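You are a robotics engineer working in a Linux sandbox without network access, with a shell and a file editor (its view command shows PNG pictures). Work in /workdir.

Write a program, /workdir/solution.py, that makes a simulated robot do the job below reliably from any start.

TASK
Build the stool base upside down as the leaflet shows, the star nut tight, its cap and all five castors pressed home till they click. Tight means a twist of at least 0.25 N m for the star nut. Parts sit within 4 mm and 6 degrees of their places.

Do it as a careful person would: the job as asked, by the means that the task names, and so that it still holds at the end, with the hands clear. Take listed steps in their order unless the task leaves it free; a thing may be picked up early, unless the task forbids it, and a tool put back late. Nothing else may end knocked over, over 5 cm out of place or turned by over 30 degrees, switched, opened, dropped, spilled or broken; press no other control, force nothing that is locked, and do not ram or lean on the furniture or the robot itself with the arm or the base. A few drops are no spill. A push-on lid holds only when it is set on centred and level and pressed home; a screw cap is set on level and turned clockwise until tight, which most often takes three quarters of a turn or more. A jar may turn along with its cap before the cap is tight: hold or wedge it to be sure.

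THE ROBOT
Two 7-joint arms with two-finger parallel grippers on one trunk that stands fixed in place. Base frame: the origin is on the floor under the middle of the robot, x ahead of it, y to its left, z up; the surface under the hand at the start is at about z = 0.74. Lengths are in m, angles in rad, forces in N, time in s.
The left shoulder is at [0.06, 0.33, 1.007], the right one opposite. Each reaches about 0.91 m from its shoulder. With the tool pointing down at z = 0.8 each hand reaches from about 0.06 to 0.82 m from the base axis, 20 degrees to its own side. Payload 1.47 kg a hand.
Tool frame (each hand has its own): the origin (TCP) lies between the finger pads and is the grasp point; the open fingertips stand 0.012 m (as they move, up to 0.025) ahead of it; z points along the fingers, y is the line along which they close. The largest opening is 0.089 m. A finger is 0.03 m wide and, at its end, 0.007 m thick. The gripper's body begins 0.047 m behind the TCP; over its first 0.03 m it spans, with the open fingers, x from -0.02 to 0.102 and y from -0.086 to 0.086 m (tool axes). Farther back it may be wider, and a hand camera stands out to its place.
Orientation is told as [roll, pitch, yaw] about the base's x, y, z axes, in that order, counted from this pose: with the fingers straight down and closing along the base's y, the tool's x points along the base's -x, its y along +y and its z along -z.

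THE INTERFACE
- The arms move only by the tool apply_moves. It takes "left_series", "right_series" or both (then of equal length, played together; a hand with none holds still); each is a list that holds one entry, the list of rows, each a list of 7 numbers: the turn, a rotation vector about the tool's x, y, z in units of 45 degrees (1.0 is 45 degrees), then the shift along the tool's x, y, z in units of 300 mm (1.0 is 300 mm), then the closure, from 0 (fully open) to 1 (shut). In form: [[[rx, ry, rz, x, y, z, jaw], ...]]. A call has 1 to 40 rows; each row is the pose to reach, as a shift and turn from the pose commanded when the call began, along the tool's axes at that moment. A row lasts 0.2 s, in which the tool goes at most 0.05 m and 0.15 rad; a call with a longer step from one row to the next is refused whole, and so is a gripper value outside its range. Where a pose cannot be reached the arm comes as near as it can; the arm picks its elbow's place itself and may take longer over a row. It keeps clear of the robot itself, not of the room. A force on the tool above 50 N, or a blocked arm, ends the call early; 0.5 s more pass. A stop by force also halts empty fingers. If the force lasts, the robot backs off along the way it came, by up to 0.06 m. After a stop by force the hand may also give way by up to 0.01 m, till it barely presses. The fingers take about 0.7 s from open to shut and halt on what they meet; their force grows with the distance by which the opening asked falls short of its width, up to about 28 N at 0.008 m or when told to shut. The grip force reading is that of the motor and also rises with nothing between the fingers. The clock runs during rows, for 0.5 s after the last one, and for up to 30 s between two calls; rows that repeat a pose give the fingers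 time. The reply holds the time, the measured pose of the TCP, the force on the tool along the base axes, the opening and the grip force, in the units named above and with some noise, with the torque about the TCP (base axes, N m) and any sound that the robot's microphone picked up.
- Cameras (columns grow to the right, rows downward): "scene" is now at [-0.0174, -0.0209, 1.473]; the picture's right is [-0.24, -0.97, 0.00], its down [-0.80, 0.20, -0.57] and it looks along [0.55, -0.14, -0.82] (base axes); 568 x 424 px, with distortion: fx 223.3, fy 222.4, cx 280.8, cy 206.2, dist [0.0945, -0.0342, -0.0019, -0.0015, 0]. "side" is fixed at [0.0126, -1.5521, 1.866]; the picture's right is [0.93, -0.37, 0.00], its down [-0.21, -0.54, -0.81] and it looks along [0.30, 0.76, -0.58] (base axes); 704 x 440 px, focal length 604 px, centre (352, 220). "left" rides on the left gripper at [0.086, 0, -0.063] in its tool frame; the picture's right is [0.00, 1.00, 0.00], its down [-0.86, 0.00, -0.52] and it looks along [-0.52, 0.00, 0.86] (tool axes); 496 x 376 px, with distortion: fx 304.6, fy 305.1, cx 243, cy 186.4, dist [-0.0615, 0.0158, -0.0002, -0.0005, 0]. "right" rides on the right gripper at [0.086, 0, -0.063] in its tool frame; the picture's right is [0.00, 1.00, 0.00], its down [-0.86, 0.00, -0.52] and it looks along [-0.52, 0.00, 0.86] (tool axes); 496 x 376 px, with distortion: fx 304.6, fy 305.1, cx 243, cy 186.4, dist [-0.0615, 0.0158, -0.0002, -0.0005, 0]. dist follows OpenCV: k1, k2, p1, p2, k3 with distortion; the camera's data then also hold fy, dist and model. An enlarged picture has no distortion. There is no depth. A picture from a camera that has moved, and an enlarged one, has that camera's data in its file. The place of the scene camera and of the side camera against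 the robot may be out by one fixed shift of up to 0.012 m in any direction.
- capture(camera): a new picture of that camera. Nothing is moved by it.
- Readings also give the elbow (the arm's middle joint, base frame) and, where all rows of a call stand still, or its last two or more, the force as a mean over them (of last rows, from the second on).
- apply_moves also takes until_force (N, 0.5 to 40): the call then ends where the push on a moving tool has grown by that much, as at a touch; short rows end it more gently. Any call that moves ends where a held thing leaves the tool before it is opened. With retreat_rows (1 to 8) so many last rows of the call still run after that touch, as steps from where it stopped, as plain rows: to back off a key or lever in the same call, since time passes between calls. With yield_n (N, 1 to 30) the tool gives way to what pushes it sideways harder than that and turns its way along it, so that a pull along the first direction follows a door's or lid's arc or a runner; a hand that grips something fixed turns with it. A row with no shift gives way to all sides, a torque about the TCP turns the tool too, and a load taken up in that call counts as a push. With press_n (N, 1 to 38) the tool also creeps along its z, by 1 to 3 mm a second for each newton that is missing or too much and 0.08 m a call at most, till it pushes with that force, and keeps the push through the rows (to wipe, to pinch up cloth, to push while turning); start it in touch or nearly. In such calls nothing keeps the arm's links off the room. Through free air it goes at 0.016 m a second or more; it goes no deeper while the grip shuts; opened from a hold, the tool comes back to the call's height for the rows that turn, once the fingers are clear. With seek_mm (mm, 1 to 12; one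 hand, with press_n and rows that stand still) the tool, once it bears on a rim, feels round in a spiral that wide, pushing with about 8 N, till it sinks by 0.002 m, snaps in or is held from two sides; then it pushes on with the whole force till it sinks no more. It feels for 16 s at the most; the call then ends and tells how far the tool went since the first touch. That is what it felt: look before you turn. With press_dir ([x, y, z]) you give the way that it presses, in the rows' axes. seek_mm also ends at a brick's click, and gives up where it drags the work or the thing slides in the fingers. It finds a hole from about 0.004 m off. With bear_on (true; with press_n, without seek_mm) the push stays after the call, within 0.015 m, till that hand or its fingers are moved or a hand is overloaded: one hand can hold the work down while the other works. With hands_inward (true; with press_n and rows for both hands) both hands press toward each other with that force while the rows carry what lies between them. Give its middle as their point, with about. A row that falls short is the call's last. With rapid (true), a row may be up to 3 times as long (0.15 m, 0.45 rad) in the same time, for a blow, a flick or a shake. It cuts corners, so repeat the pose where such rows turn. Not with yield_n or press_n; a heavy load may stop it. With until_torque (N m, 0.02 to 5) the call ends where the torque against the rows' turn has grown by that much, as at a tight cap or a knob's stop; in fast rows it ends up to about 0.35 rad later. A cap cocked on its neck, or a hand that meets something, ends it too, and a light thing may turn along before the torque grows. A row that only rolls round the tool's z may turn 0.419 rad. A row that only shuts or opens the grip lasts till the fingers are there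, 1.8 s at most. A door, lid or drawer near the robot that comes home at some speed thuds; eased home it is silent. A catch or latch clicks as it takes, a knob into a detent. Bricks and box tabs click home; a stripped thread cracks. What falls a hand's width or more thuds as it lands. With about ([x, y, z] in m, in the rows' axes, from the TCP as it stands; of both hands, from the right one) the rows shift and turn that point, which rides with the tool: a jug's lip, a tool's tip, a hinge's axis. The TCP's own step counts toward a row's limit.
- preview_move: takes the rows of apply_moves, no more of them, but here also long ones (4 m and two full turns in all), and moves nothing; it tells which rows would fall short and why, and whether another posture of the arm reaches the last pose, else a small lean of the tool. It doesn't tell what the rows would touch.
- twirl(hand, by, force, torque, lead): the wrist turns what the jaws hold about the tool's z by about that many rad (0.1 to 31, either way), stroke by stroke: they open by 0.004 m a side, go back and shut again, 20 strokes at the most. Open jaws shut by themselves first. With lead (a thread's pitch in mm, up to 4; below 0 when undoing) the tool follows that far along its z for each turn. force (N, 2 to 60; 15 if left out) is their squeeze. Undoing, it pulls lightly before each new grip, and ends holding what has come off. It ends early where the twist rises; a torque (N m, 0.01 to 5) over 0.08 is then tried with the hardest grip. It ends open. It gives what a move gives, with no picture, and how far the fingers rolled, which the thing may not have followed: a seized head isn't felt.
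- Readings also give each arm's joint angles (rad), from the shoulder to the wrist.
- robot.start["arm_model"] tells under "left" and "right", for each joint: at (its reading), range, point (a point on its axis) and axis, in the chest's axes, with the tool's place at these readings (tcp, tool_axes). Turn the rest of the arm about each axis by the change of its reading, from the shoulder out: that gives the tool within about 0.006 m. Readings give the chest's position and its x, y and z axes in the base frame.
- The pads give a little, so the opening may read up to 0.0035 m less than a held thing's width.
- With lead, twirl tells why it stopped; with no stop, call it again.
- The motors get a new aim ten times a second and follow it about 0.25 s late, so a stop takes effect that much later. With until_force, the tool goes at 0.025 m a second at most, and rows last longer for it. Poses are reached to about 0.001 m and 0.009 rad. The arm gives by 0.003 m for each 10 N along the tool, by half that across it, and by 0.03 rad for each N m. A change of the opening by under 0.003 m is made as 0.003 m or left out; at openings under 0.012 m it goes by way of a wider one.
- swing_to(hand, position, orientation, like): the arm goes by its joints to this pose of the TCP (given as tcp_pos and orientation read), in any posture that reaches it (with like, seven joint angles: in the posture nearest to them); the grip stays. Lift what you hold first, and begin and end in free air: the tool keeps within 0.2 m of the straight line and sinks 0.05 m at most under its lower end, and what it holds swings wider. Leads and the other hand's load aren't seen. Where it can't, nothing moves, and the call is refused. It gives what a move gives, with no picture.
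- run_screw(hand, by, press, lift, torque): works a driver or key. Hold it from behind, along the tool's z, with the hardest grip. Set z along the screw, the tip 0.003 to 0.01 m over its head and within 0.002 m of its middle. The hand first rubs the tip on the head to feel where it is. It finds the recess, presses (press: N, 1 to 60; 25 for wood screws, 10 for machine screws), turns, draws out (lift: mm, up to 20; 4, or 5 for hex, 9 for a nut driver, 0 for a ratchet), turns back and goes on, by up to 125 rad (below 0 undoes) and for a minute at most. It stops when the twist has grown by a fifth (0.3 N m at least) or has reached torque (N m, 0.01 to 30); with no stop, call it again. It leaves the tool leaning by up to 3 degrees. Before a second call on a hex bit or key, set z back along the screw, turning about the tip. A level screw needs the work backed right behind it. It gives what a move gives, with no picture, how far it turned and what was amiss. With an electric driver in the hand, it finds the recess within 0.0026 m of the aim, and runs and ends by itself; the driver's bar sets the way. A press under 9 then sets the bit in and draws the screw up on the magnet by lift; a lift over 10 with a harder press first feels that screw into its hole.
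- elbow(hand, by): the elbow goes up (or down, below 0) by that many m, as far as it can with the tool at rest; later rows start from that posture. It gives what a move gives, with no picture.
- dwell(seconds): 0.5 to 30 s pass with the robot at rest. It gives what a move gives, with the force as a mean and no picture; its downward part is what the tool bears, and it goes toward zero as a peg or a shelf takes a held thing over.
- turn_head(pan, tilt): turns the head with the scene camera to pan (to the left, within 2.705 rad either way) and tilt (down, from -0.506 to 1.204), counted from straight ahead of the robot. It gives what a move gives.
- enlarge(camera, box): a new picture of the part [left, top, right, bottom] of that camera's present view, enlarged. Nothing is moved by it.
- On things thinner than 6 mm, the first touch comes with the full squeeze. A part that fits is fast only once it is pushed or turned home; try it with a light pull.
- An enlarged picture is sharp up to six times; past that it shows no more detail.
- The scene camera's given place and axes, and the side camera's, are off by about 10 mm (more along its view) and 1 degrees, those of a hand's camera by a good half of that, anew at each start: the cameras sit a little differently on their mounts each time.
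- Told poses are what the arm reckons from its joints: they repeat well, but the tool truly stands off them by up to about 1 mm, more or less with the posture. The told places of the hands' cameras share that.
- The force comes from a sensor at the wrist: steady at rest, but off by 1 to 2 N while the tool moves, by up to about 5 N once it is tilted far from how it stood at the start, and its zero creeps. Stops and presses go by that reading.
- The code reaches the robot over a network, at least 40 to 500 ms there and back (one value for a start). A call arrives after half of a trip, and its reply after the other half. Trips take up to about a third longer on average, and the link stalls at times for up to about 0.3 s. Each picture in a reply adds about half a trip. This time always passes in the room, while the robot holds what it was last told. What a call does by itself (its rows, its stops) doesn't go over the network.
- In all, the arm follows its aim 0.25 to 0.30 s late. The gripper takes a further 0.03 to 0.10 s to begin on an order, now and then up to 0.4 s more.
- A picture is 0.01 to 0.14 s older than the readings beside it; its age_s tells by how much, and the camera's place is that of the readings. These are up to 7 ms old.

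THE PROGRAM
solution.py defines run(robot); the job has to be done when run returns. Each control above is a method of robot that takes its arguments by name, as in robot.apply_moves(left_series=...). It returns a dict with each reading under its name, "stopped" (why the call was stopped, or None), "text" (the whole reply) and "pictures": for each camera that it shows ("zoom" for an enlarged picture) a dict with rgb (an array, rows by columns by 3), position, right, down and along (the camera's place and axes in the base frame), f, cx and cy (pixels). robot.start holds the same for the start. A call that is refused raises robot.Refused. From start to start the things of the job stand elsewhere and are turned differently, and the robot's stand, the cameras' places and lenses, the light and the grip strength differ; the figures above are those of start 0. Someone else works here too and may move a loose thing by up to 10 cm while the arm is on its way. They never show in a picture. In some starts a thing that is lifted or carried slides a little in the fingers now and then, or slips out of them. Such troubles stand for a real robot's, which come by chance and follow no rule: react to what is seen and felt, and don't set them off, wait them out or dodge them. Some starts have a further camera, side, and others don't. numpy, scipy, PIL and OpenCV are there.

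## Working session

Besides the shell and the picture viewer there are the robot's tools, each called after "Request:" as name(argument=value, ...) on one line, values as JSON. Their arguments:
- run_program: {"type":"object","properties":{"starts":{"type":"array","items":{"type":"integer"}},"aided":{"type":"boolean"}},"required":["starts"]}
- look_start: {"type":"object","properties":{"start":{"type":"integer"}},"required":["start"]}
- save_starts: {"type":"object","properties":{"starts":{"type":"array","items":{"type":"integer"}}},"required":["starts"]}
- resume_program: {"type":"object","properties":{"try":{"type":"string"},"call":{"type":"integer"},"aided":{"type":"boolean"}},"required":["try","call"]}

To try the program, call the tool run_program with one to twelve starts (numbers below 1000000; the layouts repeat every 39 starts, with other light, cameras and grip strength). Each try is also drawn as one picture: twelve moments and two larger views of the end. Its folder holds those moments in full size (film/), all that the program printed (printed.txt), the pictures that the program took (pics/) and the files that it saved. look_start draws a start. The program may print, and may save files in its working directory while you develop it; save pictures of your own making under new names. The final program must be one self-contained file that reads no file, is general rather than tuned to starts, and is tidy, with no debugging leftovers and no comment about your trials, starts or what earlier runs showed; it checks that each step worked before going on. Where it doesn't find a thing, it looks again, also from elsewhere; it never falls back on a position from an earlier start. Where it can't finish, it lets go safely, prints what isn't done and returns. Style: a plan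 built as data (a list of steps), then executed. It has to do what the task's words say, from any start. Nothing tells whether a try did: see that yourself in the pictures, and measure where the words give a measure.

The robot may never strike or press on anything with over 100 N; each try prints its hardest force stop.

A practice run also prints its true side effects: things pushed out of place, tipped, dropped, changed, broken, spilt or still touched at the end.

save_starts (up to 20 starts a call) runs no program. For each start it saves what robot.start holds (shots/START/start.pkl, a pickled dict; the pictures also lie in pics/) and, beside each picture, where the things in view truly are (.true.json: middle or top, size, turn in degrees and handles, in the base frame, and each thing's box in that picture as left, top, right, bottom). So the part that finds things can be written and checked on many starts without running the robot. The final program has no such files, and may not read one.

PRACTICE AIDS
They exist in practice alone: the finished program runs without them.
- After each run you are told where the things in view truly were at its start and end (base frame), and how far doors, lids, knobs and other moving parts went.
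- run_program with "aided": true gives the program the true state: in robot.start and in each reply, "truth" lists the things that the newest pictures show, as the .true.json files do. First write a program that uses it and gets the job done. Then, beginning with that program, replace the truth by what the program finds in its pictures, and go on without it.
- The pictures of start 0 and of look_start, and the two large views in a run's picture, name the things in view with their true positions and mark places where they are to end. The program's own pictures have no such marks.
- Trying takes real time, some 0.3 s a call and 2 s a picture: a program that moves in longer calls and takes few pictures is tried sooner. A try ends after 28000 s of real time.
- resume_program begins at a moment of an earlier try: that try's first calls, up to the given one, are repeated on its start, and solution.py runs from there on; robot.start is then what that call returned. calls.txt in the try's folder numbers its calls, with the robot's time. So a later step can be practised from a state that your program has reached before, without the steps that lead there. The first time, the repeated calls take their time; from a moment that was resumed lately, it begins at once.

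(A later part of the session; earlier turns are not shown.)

```bash
cd /workdir/dev; cat src/10_head.py src/15_debug.py src/20_shapes.py
```

```text
"""Builds the stool base upside down: legs, clamp plate, washer, star nut, cap, castors.

The hand cameras survey the bench and are calibrated on the hub.  Every part is located by fitting the
edges of its model to pictures, on the bench and again in the fingers.  The job is a list of steps
(PLAN); each step is checked before the next one begins.  Lengths are in metres unless marked as mm.
"""
import itertools
from dataclasses import dataclass, field
from functools import cached_property, lru_cache

import cv2
import numpy as np
from scipy.optimize import least_squares
from scipy.spatial import ConvexHull
from scipy.spatial.transform import Rotation

MM = 0.001
DEG = np.pi / 180
HANDS = ("left", "right")
X, Y, Z = np.eye(3)


class Trouble(Exception):
    """A step did not work as planned."""


# ---------------------------------------------------------------------------------------------- poses

def turn(axis, angle=1.0):
    """The pose that turns about an axis through the origin."""
    pose = np.eye(4)
    pose[:3, :3] = cv2.Rodrigues(np.asarray(axis, float) * angle)[0]
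    return pose


def shift(x=0.0, y=0.0, z=0.0):
    pose = np.eye(4)
    pose[:3, 3] = x, y, z
    return pose


def frame(origin, x, y, z):
    pose = np.eye(4)
    pose[:3] = np.column_stack([x, y, z, origin])
    return pose


def inv(pose):
    return np.linalg.inv(pose)


def carry(pose, points):
    """The points as moved by a pose."""
    return np.asarray(points) @ pose[:3, :3].T + pose[:3, 3]


def length(vectors):
    return np.linalg.norm(vectors, axis=-1)


def unit(vectors):
    return vectors / (length(vectors)[..., None] + 1e-12)


def rotvec(pose):
    return Rotation.from_matrix(pose[..., :3, :3]).as_rotvec()


def heading(vector):
    return np.arctan2(vector[1], vector[0])


def wrap(angle, period=2 * np.pi):
    return (angle + period / 2) % period - period / 2


def tilt_of(pose):
    """The angle between a pose's z and straight up."""
    return np.arccos(np.clip(pose[2, 2], -1, 1))


def lifted(pose, height):
    return shift(z=height) @ pose


def apart(a, b):
    return length(a[:3, 3] - b[:3, 3])


def swing(source, target):
    """The shortest turn that takes one direction to another."""
    axis = np.cross(source, target)
    if length(axis) < 1e-9:
        axis = np.cross(source, [0.36, 0.48, 0.8])
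    return turn(unit(axis), np.arccos(np.clip(np.dot(source, target), -1, 1)))


def turned_at(pose, rotation, point):
    """The pose after a turn about a point, both given in the base frame."""
    return shift(*point) @ rotation @ shift(*-np.asarray(point)) @ pose


def nudged(pose, step):
    """The pose after a small shift and turn along its own axes."""
    return pose @ shift(*step[:3]) @ turn(step[3:])


def difference(a, b):
    """The shift and turn, along the axes of pose a, that lead to pose b."""
    step = inv(a) @ b
    return np.concatenate([step[:3, 3], rotvec(step)])


import pickle, os, time
DBG = {"n": 0, "log": None, "t0": time.time(), "save": False}


def debug(*words):
    with np.printoptions(precision=4, suppress=True, linewidth=200):
        text = " ".join(f"{w:.4g}" if isinstance(w, (float, np.floating)) else str(w) for w in words)
    if DBG["log"]:
        DBG["log"].write(text + "\n"); DBG["log"].flush()
    elif not DBG.get("quiet"):
        print(text)


def debug_call(arm, control, arguments, reply):
    DBG["n"] += 1
    h = arm.name
    extra = [l for l in reply["text"].split("\n") if not l.startswith(("t:", "stopped", "left_", "right_", "chest", "head", "left joints", "right joints"))]
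    opts = {k: v for k, v in arguments.items() if not k.endswith("series") and k not in ("position", "orientation", "like", "hand")}
    debug(f"    #{DBG['n']} t={reply['t']} {h[0]} {control[:5]}", opts or "", reply[h + "_tcp_pos"], "F", reply[h + "_wrist_force"], "M", reply[h + "_wrist_torque"],
          "gap", reply[h + "_finger_gap"], reply[h + "_grip_force"], reply["stopped"] or "", extra or "")


def debug_look(arm, view, reply):
    DBG["n"] += 1
    view.number = DBG["n"]
    debug(f"    #{DBG['n']} look {arm.name[0]}", (difference(arm.pose, view.tool) * 1000).round(1))
    DBG["truth"] = reply.get("truth")
    if DBG["save"]:
        p = dict(reply["pictures"]["zoom"]); p["rgb"] = cv2.imencode(".png", p["rgb"])[1]
        pickle.dump(dict(picture=p, hand=arm.name, gap=arm.gap, error=arm.lens.error, hue=arm.lens.bench_hue, truth=reply.get("truth")), open(f"v{DBG['n']:04d}.pkl", "wb"))


def debug_fit(tag, views, bodies, others=()):
    if DBG["save"]:
        names = {k.shape: n for n, k in KINDS.items()}
        for view in views:
            pickle.dump(dict(view=view.number, bodies=[(names[s], p) for s, p in bodies], others=[(names[s], p) for s, p in others]), open(f"f{view.number:04d}_{tag}.pkl", "wb"))


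def debug_state(job, tag):
    if not DBG["save"] or not job.calibrated:
        return
    b = job.bench
    st = dict(n=DBG["n"], level=b.level, top=np.packbits(b.top), site=job.site, surveys=job.surveys,
              things=[dict(t.__dict__, kind=t.kind.name) for t in b.things],
              arms=[dict(error=a.lens.error, hue=a.lens.bench_hue, pose=a.pose, jaw=a.jaw, hold=a.hold, load=b.things.index(a.load) if a.load else None) for a in job.arms],
              start={k: v for k, v in job.arms[0].robot.start.items() if k in ("arm_model", "chest position", "chest axes")},
              readings={k: v for k, v in job.arms[0].readings.items() if k not in ("pictures", "truth", "arm_model")},
              optics={h: dict(job.arms[0].robot.start["pictures"][h], rgb=job.arms[0].robot.start["pictures"][h]["rgb"].shape) for h in HANDS})
    pickle.dump(st, open(f"s{DBG['n']:04d}_{tag}.pkl", "wb"))
    debug("STATE", DBG["n"], tag, "real", round(time.time() - DBG["t0"]))


def debug_restore(robot, blob):
    import base64, zlib
    st = pickle.loads(zlib.decompress(base64.b64decode(blob))) if isinstance(blob, str) else blob
    class Again:
        Refused = getattr(robot, "Refused", Exception)
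        start = {**st["readings"], **st["start"], "pictures": {h: dict(p, rgb=np.zeros(p["rgb"], np.uint8)) for h, p in st["optics"].items()}}
        def __getattr__(self, name):
            return getattr(robot, name)
    job = Job(Again())
    b = job.bench
    b.level, job.site = st["level"], st["site"]
    b.top = np.unpackbits(st["top"])[:b.top.size].reshape(b.top.shape) > 0
    b.things = [Thing(None, None) for t in st["things"]]
    for t, z in zip(b.things, st["things"]):
        t.__dict__.update(z, kind=KINDS[z["kind"]])
    job.calibrated, job.surveys = True, st.get("surveys", 1)
    for a, z in zip(job.arms, st["arms"]):
        a.lens.error, a.lens.bench_hue, a.pose, a.jaw, a.hold = z["error"], z["hue"], z["pose"], z["jaw"], z["hold"]
        a.load = None if z["load"] is None else b.things[z["load"]]
    DBG["n"] = st["n"]
    return job


def debug_start(robot):
    DBG.update(log=open("log.txt", "w"), save=True)
    return debug_restore(robot, STATE) if "STATE" in globals() else Job(robot)


# --------------------------------------------------------------------------------------------- shapes

class Shape:
    """A body given in mm: convex solids, sharp edges (polylines) and round barrels (start, end, radius)."""

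    def __init__(self, solids, lines=(), barrels=(), spacing=2.0):
        self.solids = [np.asarray(solid, float) * MM for solid in solids]
        planes = [np.unique(ConvexHull(solid).equations.round(6), axis=0) for solid in self.solids]
        self.planes = np.vstack(planes)
        self.first_plane = np.cumsum([0] + [len(p) for p in planes[:-1]])
        self.corners = np.vstack(self.solids)
        self.middle = (self.corners.min(0) + self.corners.max(0)) / 2
        self.radius = length(self.corners - self.middle).max()
        edges = [self.sample(line, spacing) for line in lines] + [np.zeros((0, 6))]
        rounds = [np.insert(self.sample([a, b], spacing), 6, r * MM, 1) for a, b, r in barrels]
        self.edges, self.barrels = np.vstack(edges), np.vstack(rounds + [np.zeros((0, 7))])

    @staticmethod
    def sample(line, spacing):
        """Points along a polyline, each with the line's direction."""
        line = np.asarray(line, float)
        rows = []
        for a, b in zip(line[:-1], line[1:]):
            count = max(1, int(length(b - a) / spacing - 0.5))
            rows += [np.concatenate([(a + (b - a) * k / (count + 1)) * MM, unit(b - a)]) for k in range(1, count + 1)]
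        return np.array(rows)

    def outline(self, eye):
        """Edge points and directions, with the sides of the barrels as they are seen from the eye."""
        centres, axes, radii = self.barrels[:, :3], self.barrels[:, 3:6], self.barrels[:, 6:]
        toward = np.cross(axes, np.cross(eye - centres, axes))
        lean = np.minimum(radii / (length(toward)[:, None] + 1e-9), 1)
        near = centres + radii * lean * unit(toward)
        side = radii * np.sqrt(1 - lean ** 2) * unit(np.cross(axes, toward))
        return np.vstack([self.edges[:, :3], near + side, near - side]), np.vstack([self.edges[:, 3:], axes, axes])

    def entry(self, origins, directions, shrink=0.0):
        """How far each ray goes before it enters the body (infinite where it misses)."""
        depth = origins @ self.planes[:, :3].T + self.planes[:, 3] + shrink
        rate = directions @ self.planes[:, :3].T + 1e-9
        meet = -depth / rate
        enter = np.maximum.reduceat(np.where(rate < 0, meet, -np.inf), self.first_plane, 1)
        leave = np.minimum.reduceat(np.where(rate > 0, meet, np.inf), self.first_plane, 1)
        return np.where((enter < leave) & (leave > 0), enter, np.inf).min(1)

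    def skin(self, spacing):
        """Points spread over the surface."""
        points = []
        for solid in self.solids:
            for a, b, c in solid[ConvexHull(solid).simplices]:
                n = int(max(length(b - a), length(c - a), length(c - b)) / spacing) + 1
                points += [a + (b - a) * i / n + (c - a) * j / n for i in range(n + 1) for j in range(n + 1 - i)]
        points = np.array(points)
        points = points[np.argsort(-length(points - self.middle))]
        return points[np.unique(np.round(points / spacing), axis=0, return_index=True)[1]]


def box(xs, ys, zs):
    return list(itertools.product(xs, ys, zs))


def at_height(points, z):
    return [(x, y, z) for x, y in points]


def prism(points, low, high):
    return at_height(points, low) + at_height(points, high)


def circle(radius, z, x=0.0, start=0, stop=360):
    angles = np.linspace(start, stop, max(5, int(radius ** 0.6 * (stop - start) / 60))) * DEG
    radius /= np.cos((angles[1] - angles[0]) / 2)
    return [(x + radius * np.cos(a), radius * np.sin(a), z) for a in angles]


def drum(radius, low, high, x=0.0):
    angles = np.arange(0, 360, 18) * DEG
    return prism([(x + radius * np.cos(a), radius * np.sin(a)) for a in angles], low, high)


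def mirrored(points):
    """Half an outline (y > 0), continued by its mirror image."""
    return list(points) + [(p[0], -p[1], *p[2:]) for p in points[::-1]]


def both_sides(lines):
    return list(lines) + [np.multiply(line, [1, -1, 1]) for line in lines]


def fivefold(lines):
    return [carry(turn(Z, 72 * DEG * k), line) for k in range(5) for line in lines]


def hub_shape():
    """Stands on its origin; a slot opens along x."""
    tip = (61 * np.cos(36 * DEG), 61 * np.sin(36 * DEG))
    root = (30.6, 30.6 * np.tan(36 * DEG))
    slot = [(56, 7.5), (41.5, 7.5), (41.5, 14.45), (30.6, 14.45)]
    rim = [(56, 7.5), (56, 20), tip]
    solids = fivefold(both_sides([prism([(30.6, 14.45), (56, 14.45), (56, 20), tip, root], 0, 38),
                                  box((41.5, 56), (7.5, 14.45), (0, 38))]) + [box((30, 56), (-15, 15), (0, 6))])
    solids += [np.vstack(fivefold([prism([root], 0, 38)])), drum(4.8, 38, 76)]
    lines = fivefold([at_height(mirrored(slot), 38)] + both_sides([at_height(rim, 38), prism(rim[:1], 6, 38)]))
    return Shape(solids, lines + [circle(4.7, 76)], [((0, 0, 54), (0, 0, 75), 4.9)], spacing=2.5)


def leg_shape():
    """Lies on its origin, the tenon toward -x and the socket toward +x."""
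    tenon = [(-63.4, 7.05), (-79, 7.05), (-79, 14), (-89, 14)]
    flank = [(-63.4, 16, 37), (64, 12, 24.7)]
    belly = [(-63.4, 16, 4), (-63.4, 13, 0), (64, 12, 4), (64, 9, 0)]
    solids = [box((-89, -79), (-14, 14), (7, 38)), box((-79, -63), (-7, 7), (7, 38)),
              mirrored(flank + belly), drum(13.9, 0, 30, 75)]
    lines = [at_height(mirrored(tenon), 38), at_height(mirrored(tenon), 7.4), circle(9, 30, 75), circle(6.35, 30, 75),
             circle(13.9, 30, 75, -125, 125)]
    lines += [[(x, y, 30.88 - 0.0965 * x) for x, y in mirrored([(a, 8.2), (b, 8.2)]) + [(a, 8.2)]]
              for a, b in ((-56.5, -21.7), (-17.3, 18), (22.3, 57.5))]
    lines += both_sides([[(-63.4, 7, 37)] + flank, prism(tenon[2:3], 7.4, 38), prism(tenon[3:], 7.4, 38),
                         [flank[0], belly[0], belly[2]]])
    return Shape(solids, lines, [((75, 0, 6), (75, 0, 30), 13.9)], spacing=2.5)


def plate_shape():
    lines = [circle(54, 2.8), circle(19.8, 12.8), circle(5.5, 12.8), circle(19.8, 3)]
    return Shape([drum(54, 0, 3), drum(20, 3, 13)], lines, [((0, 0, 3), (0, 0, 13), 19.9)])


def washer_shape():
    return Shape([drum(15, 0, 2)], [circle(15, 1.8), circle(15, 0.2), circle(5.55, 2), circle(5.55, 0)])


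def nut_shape():
    """Stands on its collar; a lobe points along x."""
    angles = np.arange(0, 361, 6)
    radii = np.interp(np.abs(wrap(angles, 72)), np.arange(0, 37, 6), [21.9, 21.8, 21.3, 20.1, 18.8, 17.6, 17.15])
    rim = np.column_stack([radii * np.cos(angles * DEG), radii * np.sin(angles * DEG)])
    lobe = prism([*rim[:6], *rim[-6:], (0, 0)], 6, 14)
    lines = [at_height(rim, 14), at_height(rim, 6), circle(8, 14), circle(5.3, 14), circle(5.3, 0)]
    return Shape(fivefold([lobe]) + [drum(17, 6, 14), drum(11, 0, 6)], lines)


def cap_shape():
    """Stands on its open end."""
    lines = [circle(8.6, 11.5), circle(9, 0.1), circle(5, 0)]
    return Shape([drum(9, 0, 10) + drum(8, 11, 12)], lines, [((0, 0, 0), (0, 0, 11), 9)], spacing=1.5)


def castor_shape():
    """The origin is the middle of the wheels, which turn about y; the stem points down."""
    def on_axle(points):
        return carry(turn(X, 90 * DEG), points)

    solids = [on_axle(drum(25, -20, 20) + drum(20, -23.6, 23.6)), drum(9.3, -30, -5, 17), drum(5, -53, -30, 17)]
    lines = both_sides([on_axle(circle(19.6, 23.5)), on_axle(circle(24.8, 21.3, 0, 30, 215)),
                        on_axle(circle(24.6, 10, 0, 30, 215))])
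    lines += [circle(8, -31, 17), circle(3.4, -53, 17)]
    barrels = [((17, 0, -32), (17, 0, -51), 5), ((17, 0, -20), (17, 0, -30), 9.4)]
    barrels += [(*ends, 25) for ends in both_sides([[(0, 10, 0), (0, 21, 0)]])]
    return Shape(solids, lines, barrels)


def finger_reach(gap):
    """How far the fingertips stand ahead of the grasp point at an opening."""
    return np.sqrt(0.055 ** 2 - (gap / 2 - 0.009) ** 2) - 0.030


def finger_solids(gap):
    """The two fingers in the tool's frame, in mm."""
    y, z = gap / 2 / MM, finger_reach(gap) / MM
    return both_sides([box((-15, 15), (y, y + 6.5), (z - 41, z)), box((-9, 9), (y + 6, y + 14), (z - 41, z - 7)),
                       box((-14, 14), (y, y + 15), (z - 53, z - 39)) + box((-14, 14), (14, y + 33), (z - 70, z - 64))
                       + box((-8, 8), (14, y + 42), (z - 85, z - 72))])


HAND_SOLIDS = [box((-25, 25), (-49, 49), (-47,)) + box((-38, 38), (-48, 48), (-190,)),
               box((-53, -25), (-18, 18), (-122, -78)), box((72, 106), (-14, 14), (-99, -62)),
               box((75,), (-6, 6), (-95, -82)) + box((35,), (-6, 6), (-125, -110))]
HUB, LEG, PLATE, WASHER = hub_shape(), leg_shape(), plate_shape(), washer_shape()
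NUT, CAP, CASTOR = nut_shape(), cap_shape(), castor_shape()
BLOCK = Shape([box((-105, 105), (-80, 80), (0, 28))])
PEG_BOARD = Shape([box((-95, 95), (-28, 28), (0, 8))])
LEAFLET = Shape([box((-5, 193), (-210, 210), (0,)) + box((160, 193), (-210, 210), (268,))])
```

```bash
cd /workdir/dev; cat src/30_vision.py
```

```text
# --------------------------------------------------------------------------------------------- vision

CAMERA_MOUNT = frame([0.086, 0, -0.063], Y, [-0.8557, 0, -0.5175], [-0.5175, 0, 0.8557])
RESTING = np.array([30 * MM, 30 * MM, 0.1 * MM, 0.05 * DEG, 0.05 * DEG, 20 * DEG])
LEVEL = np.array([30 * MM, 30 * MM, 20 * MM, 0.6 * DEG, 0.6 * DEG, 20 * DEG])
LOOSE = np.array([30 * MM, 30 * MM, 10 * MM, 20 * DEG, 20 * DEG, 20 * DEG])


@dataclass
class Lens:
    """What is learnt about one camera: the error of its mount and the hue in which it shows the bench."""
    error: np.ndarray = field(default_factory=lambda: np.eye(4))
    bench_hue: np.ndarray = None


class View:
    """One undistorted picture of a hand's camera."""

    def __init__(self, picture, lens, gap):
        self.rgb, self.lens = picture["rgb"], lens
        self.focal, self.centre = picture["f"], np.array([picture["cx"], picture["cy"]])
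        self.size = np.array(self.rgb.shape[1::-1])
        self.told = frame(picture["position"], picture["right"], picture["down"], picture["along"])
        self.told[:3, :3] = Rotation.from_matrix(self.told[:3, :3]).as_matrix()
        self.tool = self.told @ inv(CAMERA_MOUNT)
        self.fingers = (Shape(finger_solids(gap)), self.tool)
        self.slopes = self.gradients(0.9)

    @property
    def pose(self):
        return self.told @ self.lens.error

    def gradients(self, blur):
        smooth = cv2.GaussianBlur(self.rgb.astype(np.float32), (0, 0), blur)
        return [cv2.Sobel(smooth, -1, dx, 1 - dx, scale=1 / 8) for dx in (1, 0)]

    def project(self, points):
        local = carry(inv(self.pose), points)
        return self.centre + self.focal * local[..., :2] / np.maximum(local[..., 2:], 1e-3)

    def shows(self, pixels, border=0):
        return ((pixels >= border) & (pixels <= self.size - 1 - border)).all(-1)

    def on_plane(self, pixels, height):
        """Where the rays through pixels meet a level plane."""
        rays = np.insert((pixels - self.centre) / self.focal, 2, 1, -1) @ self.pose[:3, :3].T
        return self.pose[:3, 3] + rays * (height - self.pose[2, 3]) / np.minimum(rays[..., 2:], -1e-3)

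    def pixel_size(self, point):
        return length(point - self.pose[:3, 3]) / self.focal

    def covered(self, bodies, grow=0):
        """The pixels that these bodies cover."""
        mask = np.zeros(self.rgb.shape[:2], np.uint8)
        for shape, pose in bodies:
            for solid in shape.solids:
                if (carry(inv(self.pose) @ pose, solid)[:, 2] > 0).any():
                    pixels = np.clip(self.project(carry(pose, solid)), -20000, 20000)
                    cv2.fillConvexPoly(mask, cv2.convexHull(pixels.round().astype(np.int32)), 1)
        return grown(mask, grow) > 0

    def hue(self):
        """Red and blue against green, as logarithms, and the brightness."""
        smooth = cv2.GaussianBlur(self.rgb.astype(np.float32), (0, 0), 1.1) + 4
        return np.log(smooth[..., ::2] / smooth[..., 1:2]), smooth.mean(2)

    @cached_property
    def colours(self):
        """Masks of what the pixels look like, judged against the bench top."""
        hue, light = self.hue()
        red, blue = (hue - self.lens.bench_hue).transpose(2, 0, 1)
        like_bench = (np.abs(red) < 0.07) & (np.abs(blue + 0.02) < 0.095)
        light = light / np.percentile(light[like_bench] if like_bench.mean() > 0.02 else light, 65)
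        dark = (light < 0.38) | ((light < 0.6) & (blue > 0.09))
        dark &= (red < 0.3) & (blue > -0.4)
        return {"bench": like_bench & ~dark, "dark": dark, "grey": (blue > 0.075) & (red < 0.1) | dark,
                "red": (red > 0.5) & (blue > -0.25), "yellow": (blue < -0.45 - 0.8 * np.maximum(red - 0.1, 0)) & (red < 0.4),
                "wood": (red > 0.1) & (red < 0.45) & (blue < -0.05) & (blue > -0.55) & ~dark}


def grown(image, cells):
    disc = cv2.getStructuringElement(cv2.MORPH_ELLIPSE, (2 * int(cells) + 1,) * 2)
    return cv2.dilate(image, disc)


def sampled(image, pixels):
    """An image at an array of pixel positions (rows by columns by 2)."""
    return cv2.remap(image, pixels.astype(np.float32), None, cv2.INTER_LINEAR)


def visible_edges(view, bodies, others=()):
    """The edge points of the bodies that the view shows: base-frame points, pixels and normals in the picture."""
    eye = view.pose[:3, 3]
    parts = [(pose, *shape.outline(carry(inv(pose), eye))) for shape, pose in bodies]
    points = np.vstack([carry(pose, p) for pose, p, _ in parts])
    directions = np.vstack([d @ pose[:3, :3].T for pose, _, d in parts])
    pixels = view.project(points)
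    along = view.project(points + 1e-4 * directions) - pixels
    keep = view.shows(pixels, 3) & (length(along) > 0.25e-4 / view.pixel_size(points))
    blockers = [(body, 0.45 * MM) for body in bodies] + [(body, -1 * MM) for body in [view.fingers, *others]]
    for (shape, pose), shrink in blockers:
        rays = unit(eye - points)
        near = keep & (length(np.cross(carry(pose, shape.middle) - points, rays)) < shape.radius + 2 * MM)
        keep[near] = np.isinf(shape.entry(carry(inv(pose), points[near]), rays[near] @ pose[:3, :3], shrink))
    return points[keep], pixels[keep], unit(along[keep])[:, ::-1] * [1, -1]


def nearest_edges(view, pixels, normals, reach):
    """For each pixel, the offset along its normal to the likeliest edge in the picture, and that edge's weight."""
    steps = np.arange(-np.ceil(reach) - 1, np.ceil(reach) + 2)
    tangents = normals[:, ::-1] * [1, -1]
    line = pixels[:, None] + normals[:, None] * steps[:, None]
    gx, gy = (sum(sampled(g, line + k * tangents[:, None]) for k in (-2, 0, 2)) / 3 for g in view.slopes)
    across, along = (length(gx * v[:, :1, None] + gy * v[:, 1:, None]) for v in (normals, tangents))
    before, middle, after = across[:, :-2], across[:, 1:-1], across[:, 2:]
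    clean = np.maximum(middle - 1.5 * along[:, 1:-1] - 0.4, 0)
    weight = clean / (clean + 2) * ((middle >= before) & (middle > after))
    best = np.arange(len(pixels)), (weight * np.exp(-0.5 * (steps[1:-1] / reach) ** 2)).argmax(1)
    fraction = 0.5 * (before - after)[best] / np.minimum((before - 2 * middle + after)[best], -1e-6)
    return steps[1:-1][best[1]] + np.clip(fraction, -0.5, 0.5), weight[best]


def fit(members, pose, views, freedom, others=(), reaches=(4, 3, 2, 1.5, 1, 0.7), axes=np.eye(3)):
    """Moves a pose till the edges of its members (shape, place in that pose) lie on those of the pictures.

    freedom tells how far the pose may be off, as shifts and turns along the given axes; reaches, in mm, tell
    how far edges are sought in each round.  Returns the pose and the share of the edges that then agree.
    """
    moved, agreement = np.zeros(6), 0.0
    for reach in reaches:
        slopes, misses, weights, scales, agree = [], [], [], [], []
        for view in views:
            points, pixels, normals = visible_edges(view, [(s, pose @ place) for s, place in members], others)
            if len(points) < 8:
                continue
            size = view.pixel_size(pose[:3, 3])
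            offsets, strength = nearest_edges(view, pixels, normals, max(1.5, reach * MM / size))
            local = carry(inv(view.pose), points)
            slope = np.column_stack([normals, -(normals * local[:, :2]).sum(1) / local[:, 2]])
            slope = slope * size * view.focal / local[:, 2:] @ view.pose[:3, :3].T
            slopes.append(np.hstack([slope @ axes, np.cross(points - pose[:3, 3], slope) @ axes]))
            misses.append(offsets * size)
            noise = 0.15 * MM + 0.4 * size
            weights.append(strength * min(1, 60 / len(points)) / noise ** 2)
            scales.append(np.full(len(points), max(0.3 * reach * MM, 0.5 * size)))
            agree.append(np.sqrt(strength) * np.exp(-0.5 * (offsets * size / (1.4 * noise)) ** 2))
        if not slopes:
            return pose, 0.0
        slopes, misses, weights, scales = (np.concatenate(a) for a in (slopes, misses, weights, scales))
        step = np.zeros(6)
        for widen in (4, 2, 1, 1, 1):
            trust = weights / (1 + ((misses - slopes @ step) / (widen * scales)) ** 2)
            step = np.linalg.solve(slopes.T * trust @ slopes + np.diag(freedom ** -2.0),
                                   slopes.T @ (trust * misses) - moved / freedom ** 2)
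        moved += step
        pose = shift(*axes @ step[:3]) @ turned_at(pose, turn(axes @ step[3:]), pose[:3, 3])
        agreement = np.concatenate(agree).mean()
    return pose, agreement


def alone(shape):
    return [(shape, np.eye(4))]


def slide(members, guesses, view, radius, others=(), keep=4):
    """Slides each guessed pose about in a level plane, up to a radius; returns those that suit the picture best."""
    middle = np.mean([guess[:3, 3] for guess in guesses], 0)
    zoom = min(1.0, view.pixel_size(middle) / (0.9 * MM))
    gx, gy = (cv2.resize(g, None, fx=zoom, fy=zoom) / zoom ** 0.5 for g in view.gradients(0.8 / zoom))
    span = int(radius * zoom / view.pixel_size(middle)) + 1
    maps = []
    for angle in np.arange(12) * 15 * DEG:
        across, along = (length(gx * np.cos(a) + gy * np.sin(a)) for a in (angle, angle + np.pi / 2))
        clean = np.maximum(across - 1.5 * along - 0.5, 0).astype(np.float32)
        maps.append(np.pad(cv2.GaussianBlur(clean / (clean + 4), (0, 0), 0.7), span + 1))
    windows = np.lib.stride_tricks.sliding_window_view(np.array(maps), (2 * span + 1,) * 2, (1, 2))
    found = []
    for guess in guesses:
        _, pixels, normals = visible_edges(view, [(shape, guess @ place) for shape, place in members], others)
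        if len(pixels) < 8:
            continue
        every = slice(None, None, len(pixels) // 150 + 1)
        columns, rows = ((pixels[every] + 0.5) * zoom + 0.5).round().astype(int).T
        bins = np.round(heading(normals[every].T) / (15 * DEG)).astype(int) % 12
        scores = windows[bins, rows, columns].mean(0)
        offset = (np.array(np.unravel_index(scores.argmax(), scores.shape))[::-1] - span) / zoom
        centre = carry(guess, members[0][0].middle)
        found.append(((scores.max() - 0.1) * len(pixels) ** 0.4, shift(*view.on_plane(view.project(centre) + offset, centre[2]) - centre) @ guess))
    return [pose for _, pose in sorted(found, key=lambda item: -item[0])[:keep]]


def best_of(fits, members, views, others=()):
    """Of several fits (pose, agreement), the one that explains the most edges."""
    def merit(pose, agreement):
        bodies = [(shape, pose @ place) for shape, place in members]
        return (agreement - 0.3) * sum(len(visible_edges(view, bodies, others)[0]) for view in views) ** 0.6

    return max(fits, key=lambda item: merit(*item))


def locate(members, guesses, views, radius, freedom, others=(), keep=4):
    """The best fit, and its agreement, from guesses that are slid about in the first view."""
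    fits = [fit(members, pose, views, freedom, others) for pose in slide(members, guesses, views[0], radius, others, keep)]
    return best_of(fits, members, views, others) if fits else (guesses[0], 0.0)
```

```bash
cd /workdir/dev; cat src/35_bench.py
```

```text
# ---------------------------------------------------------------------------------------------- bench

CELL = 2 * MM
GRID_ORIGIN = np.array([0.10, -0.90])
GRID = GRID_ORIGIN + CELL * np.stack(np.mgrid[:520, :830], -1)
UPRIGHT, UPSIDE_DOWN = np.eye(4), turn(X, np.pi)
LEG_YAWS = np.add.outer([0, 180], [-4, -2, 0, 2, 4]).ravel() * DEG
PEG_SEAT = 18.3 * MM        # how high the washer lies on its peg
ON_SIDE, ON_OTHER_SIDE = turn(X, 90 * DEG), turn(X, -90 * DEG)


@dataclass(eq=False)
class Kind:
    """A sort of thing: how it looks from above, and the ways it can rest on a level top."""
    name: str
    shape: Shape
    count: int
    colour: str
    patch: tuple            # length and width of its colour patch, in mm; one number for a disc
    patch_height: float
    rests: tuple = (UPRIGHT,)
    period: float = 360     # it looks the same after this turn about its z, in degrees (0: after any)
    loose: bool = True      # one of the job's parts, which the hands may move

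    @property
    def middle(self):
        """The middle of its bulk: on the axis of a round thing, between the wheels of a castor."""
        return self.shape.middle * ((0, 0, 0) if self.name == "castor" else (1, 1, 1) if self.period == 360 else Z)

    def resting(self, rest, x, y, level, yaw=0.0):
        """The pose in one of its rests, with its middle over x, y."""
        pose = turn(Z, yaw) @ rest
        middle = carry(pose, self.middle)
        return shift(x - middle[0], y - middle[1], level - carry(pose, self.shape.corners)[:, 2].min()) @ pose

    def yaws(self, rest, step):
        period = self.period if abs(rest[2, 2]) > 0.99 else 360
        return np.arange(0, max(period, 1), step) * DEG

    def any_way(self, pose):
        """Turns that cover the ways in which a thing may lean on something; a leg keeps the heading of this pose."""
        if self.name == "leg":
            return [turn(Z, heading(pose[:3, 0]) + yaw) @ turn(Y, pitch * DEG) @ turn(X, roll * DEG)
                    for yaw in LEG_YAWS[::2] for pitch in range(-24, 25, 8) for roll in range(0, 360, 20)]
        heights = np.linspace(1, -1, 130)
        around = np.sqrt(1 - heights ** 2) * np.exp(2.4j * np.arange(len(heights)))
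        return [swing(Z, up) @ turn(Z, yaw) for up in np.column_stack([around.real, around.imag, heights])
                for yaw in self.yaws(UPRIGHT, 18)]


KINDS = {kind.name: kind for kind in [
    Kind("leaflet", LEAFLET, 1, "grey", (80, 420), 0.0, loose=False),
    Kind("hub", HUB, 1, "grey", (112,), 0.038, period=72),
    Kind("plate", PLATE, 1, "grey", (106,), 0.005, (UPRIGHT, UPSIDE_DOWN), period=0),
    Kind("leg", LEG, 5, "dark", (172, 24), 0.026, (UPRIGHT, ON_SIDE, ON_OTHER_SIDE, UPSIDE_DOWN)),
    Kind("castor", CASTOR, 5, "grey", (48,), 0.040, (ON_SIDE, ON_OTHER_SIDE)),
    Kind("nut", NUT, 1, "red", (38,), 0.014, (UPRIGHT, UPSIDE_DOWN), period=72),
    Kind("washer", WASHER, 1, "yellow", (28,), 0.020, period=0),
    Kind("cap", CAP, 1, "yellow", (16,), 0.012, (UPRIGHT, UPSIDE_DOWN, ON_SIDE), period=0),
    Kind("block", BLOCK, 1, "wood", (210, 160), 0.028, loose=False),
    Kind("peg board", PEG_BOARD, 1, "wood", (190, 56), 0.008, loose=False)]}


@dataclass(eq=False)
class Thing:
    kind: Kind
    pose: np.ndarray
    place: np.ndarray = None    # its pose in the hub's frame, once it is fitted
    sure: bool = False          # it has been seen from near by
    home: bool = False          # it has been tightened or has clicked

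    @property
    def name(self):
        return self.kind.name

    @property
    def free(self):
        return self.kind.loose and self.place is None

    @property
    def body(self):
        return self.kind.shape, self.pose

    @property
    def middle(self):
        return carry(self.pose, self.kind.middle)


def cells(points):
    """Grid indices of points."""
    index = np.round((np.asarray(points)[..., :2] - GRID_ORIGIN) / CELL).astype(int)
    return np.clip(index[..., 0], 0, GRID.shape[0] - 1), np.clip(index[..., 1], 0, GRID.shape[1] - 1)


def footprint(bodies, grow=0.0):
    mask = np.zeros(GRID.shape[:2], np.uint8)
    for shape, pose in bodies:
        for solid in shape.solids:
            cv2.fillConvexPoly(mask, cv2.convexHull(np.column_stack(cells(carry(pose, solid))[::-1])), 1)
    return grown(mask, round(grow / CELL)) > 0


def room_in(mask):
    """How far each cell lies from the nearest one outside the mask."""
    return cv2.distanceTransform(mask.astype(np.uint8), cv2.DIST_L2, 5) * CELL


def relief(bodies, level):
    """The height of the top of the bodies over each cell of the grid."""
    heights = np.full(GRID.shape[:2], level, np.float32)
    for shape, pose in bodies:
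        under = footprint([(shape, pose)])
        origins = carry(inv(pose), np.insert(GRID[under], 2, 2.0, 1))
        heights[under] = np.maximum(heights[under], 2.0 - shape.entry(origins, -pose[2:3, :3], -0.5 * MM))
    return heights


def evidence(views, colour, height, hidden_by=(), finger_margin=6):
    """For each cell, the share of the views that show this colour at that height; steep views count most."""
    votes, weights = np.zeros((2, *GRID.shape[:2]), np.float32)
    for view in views:
        pixels = view.project(np.insert(GRID, 2, height, 2))
        clear = ~(view.covered([view.fingers], finger_margin) | view.covered(hidden_by, 3 * MM * view.focal / 0.4))
        slant = length(GRID - view.pose[:2, 3]) / (view.pose[2, 3] - height)
        weight = sampled(clear.astype(np.float32), pixels) / (1 + slant ** 2) ** 3
        votes += weight * sampled(view.colours[colour].astype(np.float32), pixels)
        weights += weight
    return votes / (weights + 0.003)


def patch_kernel(patch, yaw):
    """Weights that answer with 1 to a patch of this size and heading that stands free."""
    half = np.array(patch) / 2
    span = int((length(half) + 12) * MM / CELL)
    offsets = np.stack(np.mgrid[-span:span + 1, -span:span + 1], -1) * CELL / MM @ turn(Z, yaw)[:2, :2]
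    outside = length(offsets) - half[0] if len(patch) == 1 else (np.abs(offsets) - half).max(-1)
    inner, ring = outside <= 0, (outside > 3) & (outside < 11)
    return (inner / inner.sum() - 0.7 * ring / ring.sum()).astype(np.float32)


def patches(votes, patch, count, allowed):
    """The places (x, y, heading, score) where the votes form such a patch, best first."""
    yaws = np.arange(0, 180, 3 if len(patch) == 2 else 180) * DEG
    scores, headings = np.full(votes.shape, -1, np.float32), np.zeros(votes.shape)
    for yaw in yaws:
        score = cv2.filter2D(votes, -1, patch_kernel(patch, yaw), borderType=cv2.BORDER_CONSTANT)
        headings[score > scores] = yaw
        scores = np.maximum(scores, score)
    scores[~allowed] = -1
    found = []
    while len(found) < count and scores.max() > 0.3:
        best = np.unravel_index(scores.argmax(), scores.shape)
        found.append((*GRID[best], headings[best], scores[best]))
        offsets = np.abs((GRID - GRID[best]) @ turn(Z, headings[best])[:2, :2]) / MM
        scores[(offsets[..., 0] < 0.85 * patch[0]) & (offsets[..., 1] < patch[-1])] = -1
    return found


def learn_bench_hue(views, level):
    """The commonest hue in front of the robot."""
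    pixels = np.stack(np.meshgrid(np.arange(0, views[0].size[0], 4), np.arange(0, views[0].size[1] * 2 // 3, 4)), -1)
    hues = []
    for view in views:
        ahead = (np.abs(view.on_plane(pixels, level)[..., :2] - [0.56, -0.08]) < [0.18, 0.45]).all(-1)
        hues.append(view.hue()[0][pixels[..., 1], pixels[..., 0]][ahead])
    hues = np.vstack(hues)
    hue = np.median(hues, 0)
    for radius in (0.1, 0.06, 0.04, 0.04):
        hue = hues[length(hues - hue) < radius].mean(0)
    return hue


def facing(views, point, count=3):
    """Those of the views that show a point best."""
    def slant(view):
        pixel = view.project(point)
        column, row = np.clip(pixel, 0, view.size - 1).astype(int)
        hidden = not view.shows(pixel, 12) or view.covered([view.fingers], 20)[row, column]
        return length(unit(point - view.pose[:3, 3])[:2]) + 0.5 * (not view.shows(pixel, 45)) + 10 * hidden

    ranked = sorted(views, key=slant)
    return ranked[:1] + [view for view in ranked[1:count] if slant(view) < 10]


class Bench:
    """The bench top and what is on it."""

    def __init__(self, level):
        self.level = level
        self.top = np.ones(GRID.shape[:2], bool)
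        self.things = []

    def all(self, name):
        return [thing for thing in self.things if thing.name == name]

    def fitted(self, name):
        return [thing for thing in self.assembly() if thing.name == name]

    @property
    def hub(self):
        return self.all("hub")[0]

    def assembly(self):
        """The hub and what is fitted to it."""
        return [thing for thing in self.things if thing.place is not None]

    def move_assembly(self, pose):
        for thing in self.assembly():
            thing.pose = pose @ thing.place

    def bodies(self, *but):
        return [thing.body for thing in self.things if thing not in but]

    def find_top(self, views, finger_margin):
        bare = evidence(views, "bench", self.level, finger_margin=finger_margin) > 0.4
        bare = cv2.morphologyEx(bare.astype(np.uint8), cv2.MORPH_OPEN, np.ones((5, 5), np.uint8))
        _, labels, stats, _ = cv2.connectedComponentsWithStats(bare)
        largest = np.argwhere(labels == 1 + stats[1:, cv2.CC_STAT_AREA].argmax())[:, ::-1].astype(np.int32)
        corners = cv2.boxPoints(cv2.minAreaRect(largest)).round().astype(np.int32)
        self.top = cv2.fillConvexPoly(np.zeros_like(bare), corners, 1) > 0

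    def find_leaflet(self, views, finger_margin):
        """The leaflet's foot is a long straight border with bare bench before it and none behind."""
        covered = 1 - evidence(views, "bench", self.level, finger_margin=finger_margin)
        span = int(0.24 / CELL)
        offsets = np.stack(np.mgrid[-span:span + 1, -span:span + 1], -1) * CELL
        best = (0.0, None)
        for yaw in np.arange(-30, 31, 1.5) * DEG:
            depth, side = (offsets @ turn(Z, yaw)[:2, :2]).transpose(2, 0, 1)
            foot = (depth > 0) & (depth < 0.03) & (np.abs(side) < 0.21)
            before = (depth > -0.02) & (depth < 0.02) & (np.abs(side) < 0.23) & ~foot
            scores = cv2.filter2D(covered, -1, (foot / foot.sum() - before / before.sum()).astype(np.float32))
            scores[~self.inside(0.05)] = 0
            if scores.max() > best[0]:
                x, y = GRID[np.unravel_index(scores.argmax(), scores.shape)]
                best = scores.max(), shift(x, y, self.level) @ turn(Z, yaw)
        return [Thing(KINDS["leaflet"], best[1])] if best[0] > 0.5 else []

    def supports(self, x, y, *but):
        """The levels on which a thing at x, y may rest: the bench, and whatever else lies there."""
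        near = [thing.body for thing in self.things if thing not in but and thing.name != "leaflet"
                and length(thing.middle[:2] - [x, y]) < thing.kind.shape.radius + 0.012]
        heights = relief(near, self.level)[length(GRID - [x, y]) < 0.012]
        top = np.percentile(heights, 70)
        return [self.level] + [top] * int(top > self.level + 2 * MM)

    def guesses(self, kind, x, y, *but, yaws=None):
        """Poses for a thing seen at x, y: in each of its rests, on each support."""
        levels = self.supports(x, y, *but) + [self.level + PEG_SEAT] * (kind.name == "washer")
        return [kind.resting(rest, x, y, level, yaw) for rest in kind.rests for level in levels
                for yaw in (kind.yaws(rest, 8) if yaws is None else yaws)]

    def find(self, kind, views, calibrated=True):
        """Adds the things of a kind that the views show, as many as are missing."""
        missing, margin = kind.count - len(self.all(kind.name)), 8 if calibrated else 25
        if missing < 1:
            return
        if kind.name == "leaflet":
            self.things += self.find_leaflet(views, margin)
            return
        known = [thing.body for thing in self.things if thing.kind.colour != "wood" or kind.colour == "wood"]
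        votes = evidence(views, kind.colour, self.level + kind.patch_height, known, margin)
        found = []
        for x, y, yaw, score in patches(votes, kind.patch, missing + 2 * kind.loose, self.inside(0.004)):
            if not kind.loose:
                found.append((score, kind.resting(UPRIGHT, x, y, self.level, yaw)))
                continue
            yaws = yaw + LEG_YAWS if kind.name == "leg" else None
            near = facing(views, np.array([x, y, self.level + kind.patch_height]), 3 if calibrated else 1)
            pose, agreement = locate(alone(kind.shape), self.guesses(kind, x, y, yaws=yaws), near,
                                     0.012 if calibrated else 0.04, RESTING if calibrated else LEVEL, known)
            found.append((score + agreement * (3 if kind.name == "hub" else 1) - 0.25, pose))
        for score, pose in sorted(found, key=lambda item: -item[0]):
            thing = Thing(kind, pose, sure=kind.name == "leg" and score > 1.0)
            rivals = [other for other in self.all(kind.name) if length(other.middle - thing.middle) < 0.03]
            debug("found", kind.name, thing.middle.round(4), round(score, 2), round(tilt_of(pose) / DEG))
            if score > 0.4 and not rivals and len(self.all(kind.name)) < kind.count:
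                self.things.append(thing)

    def inside(self, margin):
        """The cells that lie this far inside the edge of the bench top."""
        return room_in(self.top) > margin


def calibrate(views, poses, level):
    """The mount error of a camera, and the hub's true pose, from the poses in which its views show the hub."""
    marks = np.array([[0, 0, 38], [50, 0, 38], [-50, 0, 38], [0, 50, 38], [0, -50, 38]]) * MM
    seen = [carry(inv(view.pose) @ pose, marks) for view, pose in zip(views, poses)]

    def unpack(values):
        return nudged(np.eye(4), values[:6]), shift(*values[6:9]) @ turn(Z, values[9])

    def misses(values):
        error, hub = unpack(values)
        rows = []
        for view, points in zip(views, seen):
            miss = carry(inv(view.told @ error) @ hub, marks) - points
            distance, ray = length(points[0]), unit(points[0])
            rows.append((miss - 0.7 * np.outer(miss @ ray, ray)).ravel() / (0.15 * MM + 0.001 * distance))
        return np.concatenate(rows + [values[:3] / 0.012, values[3:6] / (1.2 * DEG), [(values[8] - level) / 0.004]])

    start = np.concatenate([np.zeros(6), poses[-1][:3, 3], [heading(poses[-1][:3, 0])]])
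    values = least_squares(misses, start, loss="soft_l1", x_scale=0.01).x
    worst = np.sqrt((misses(values)[:-7].reshape(len(views), -1) ** 2).mean(1))
    return *unpack(values), worst
```

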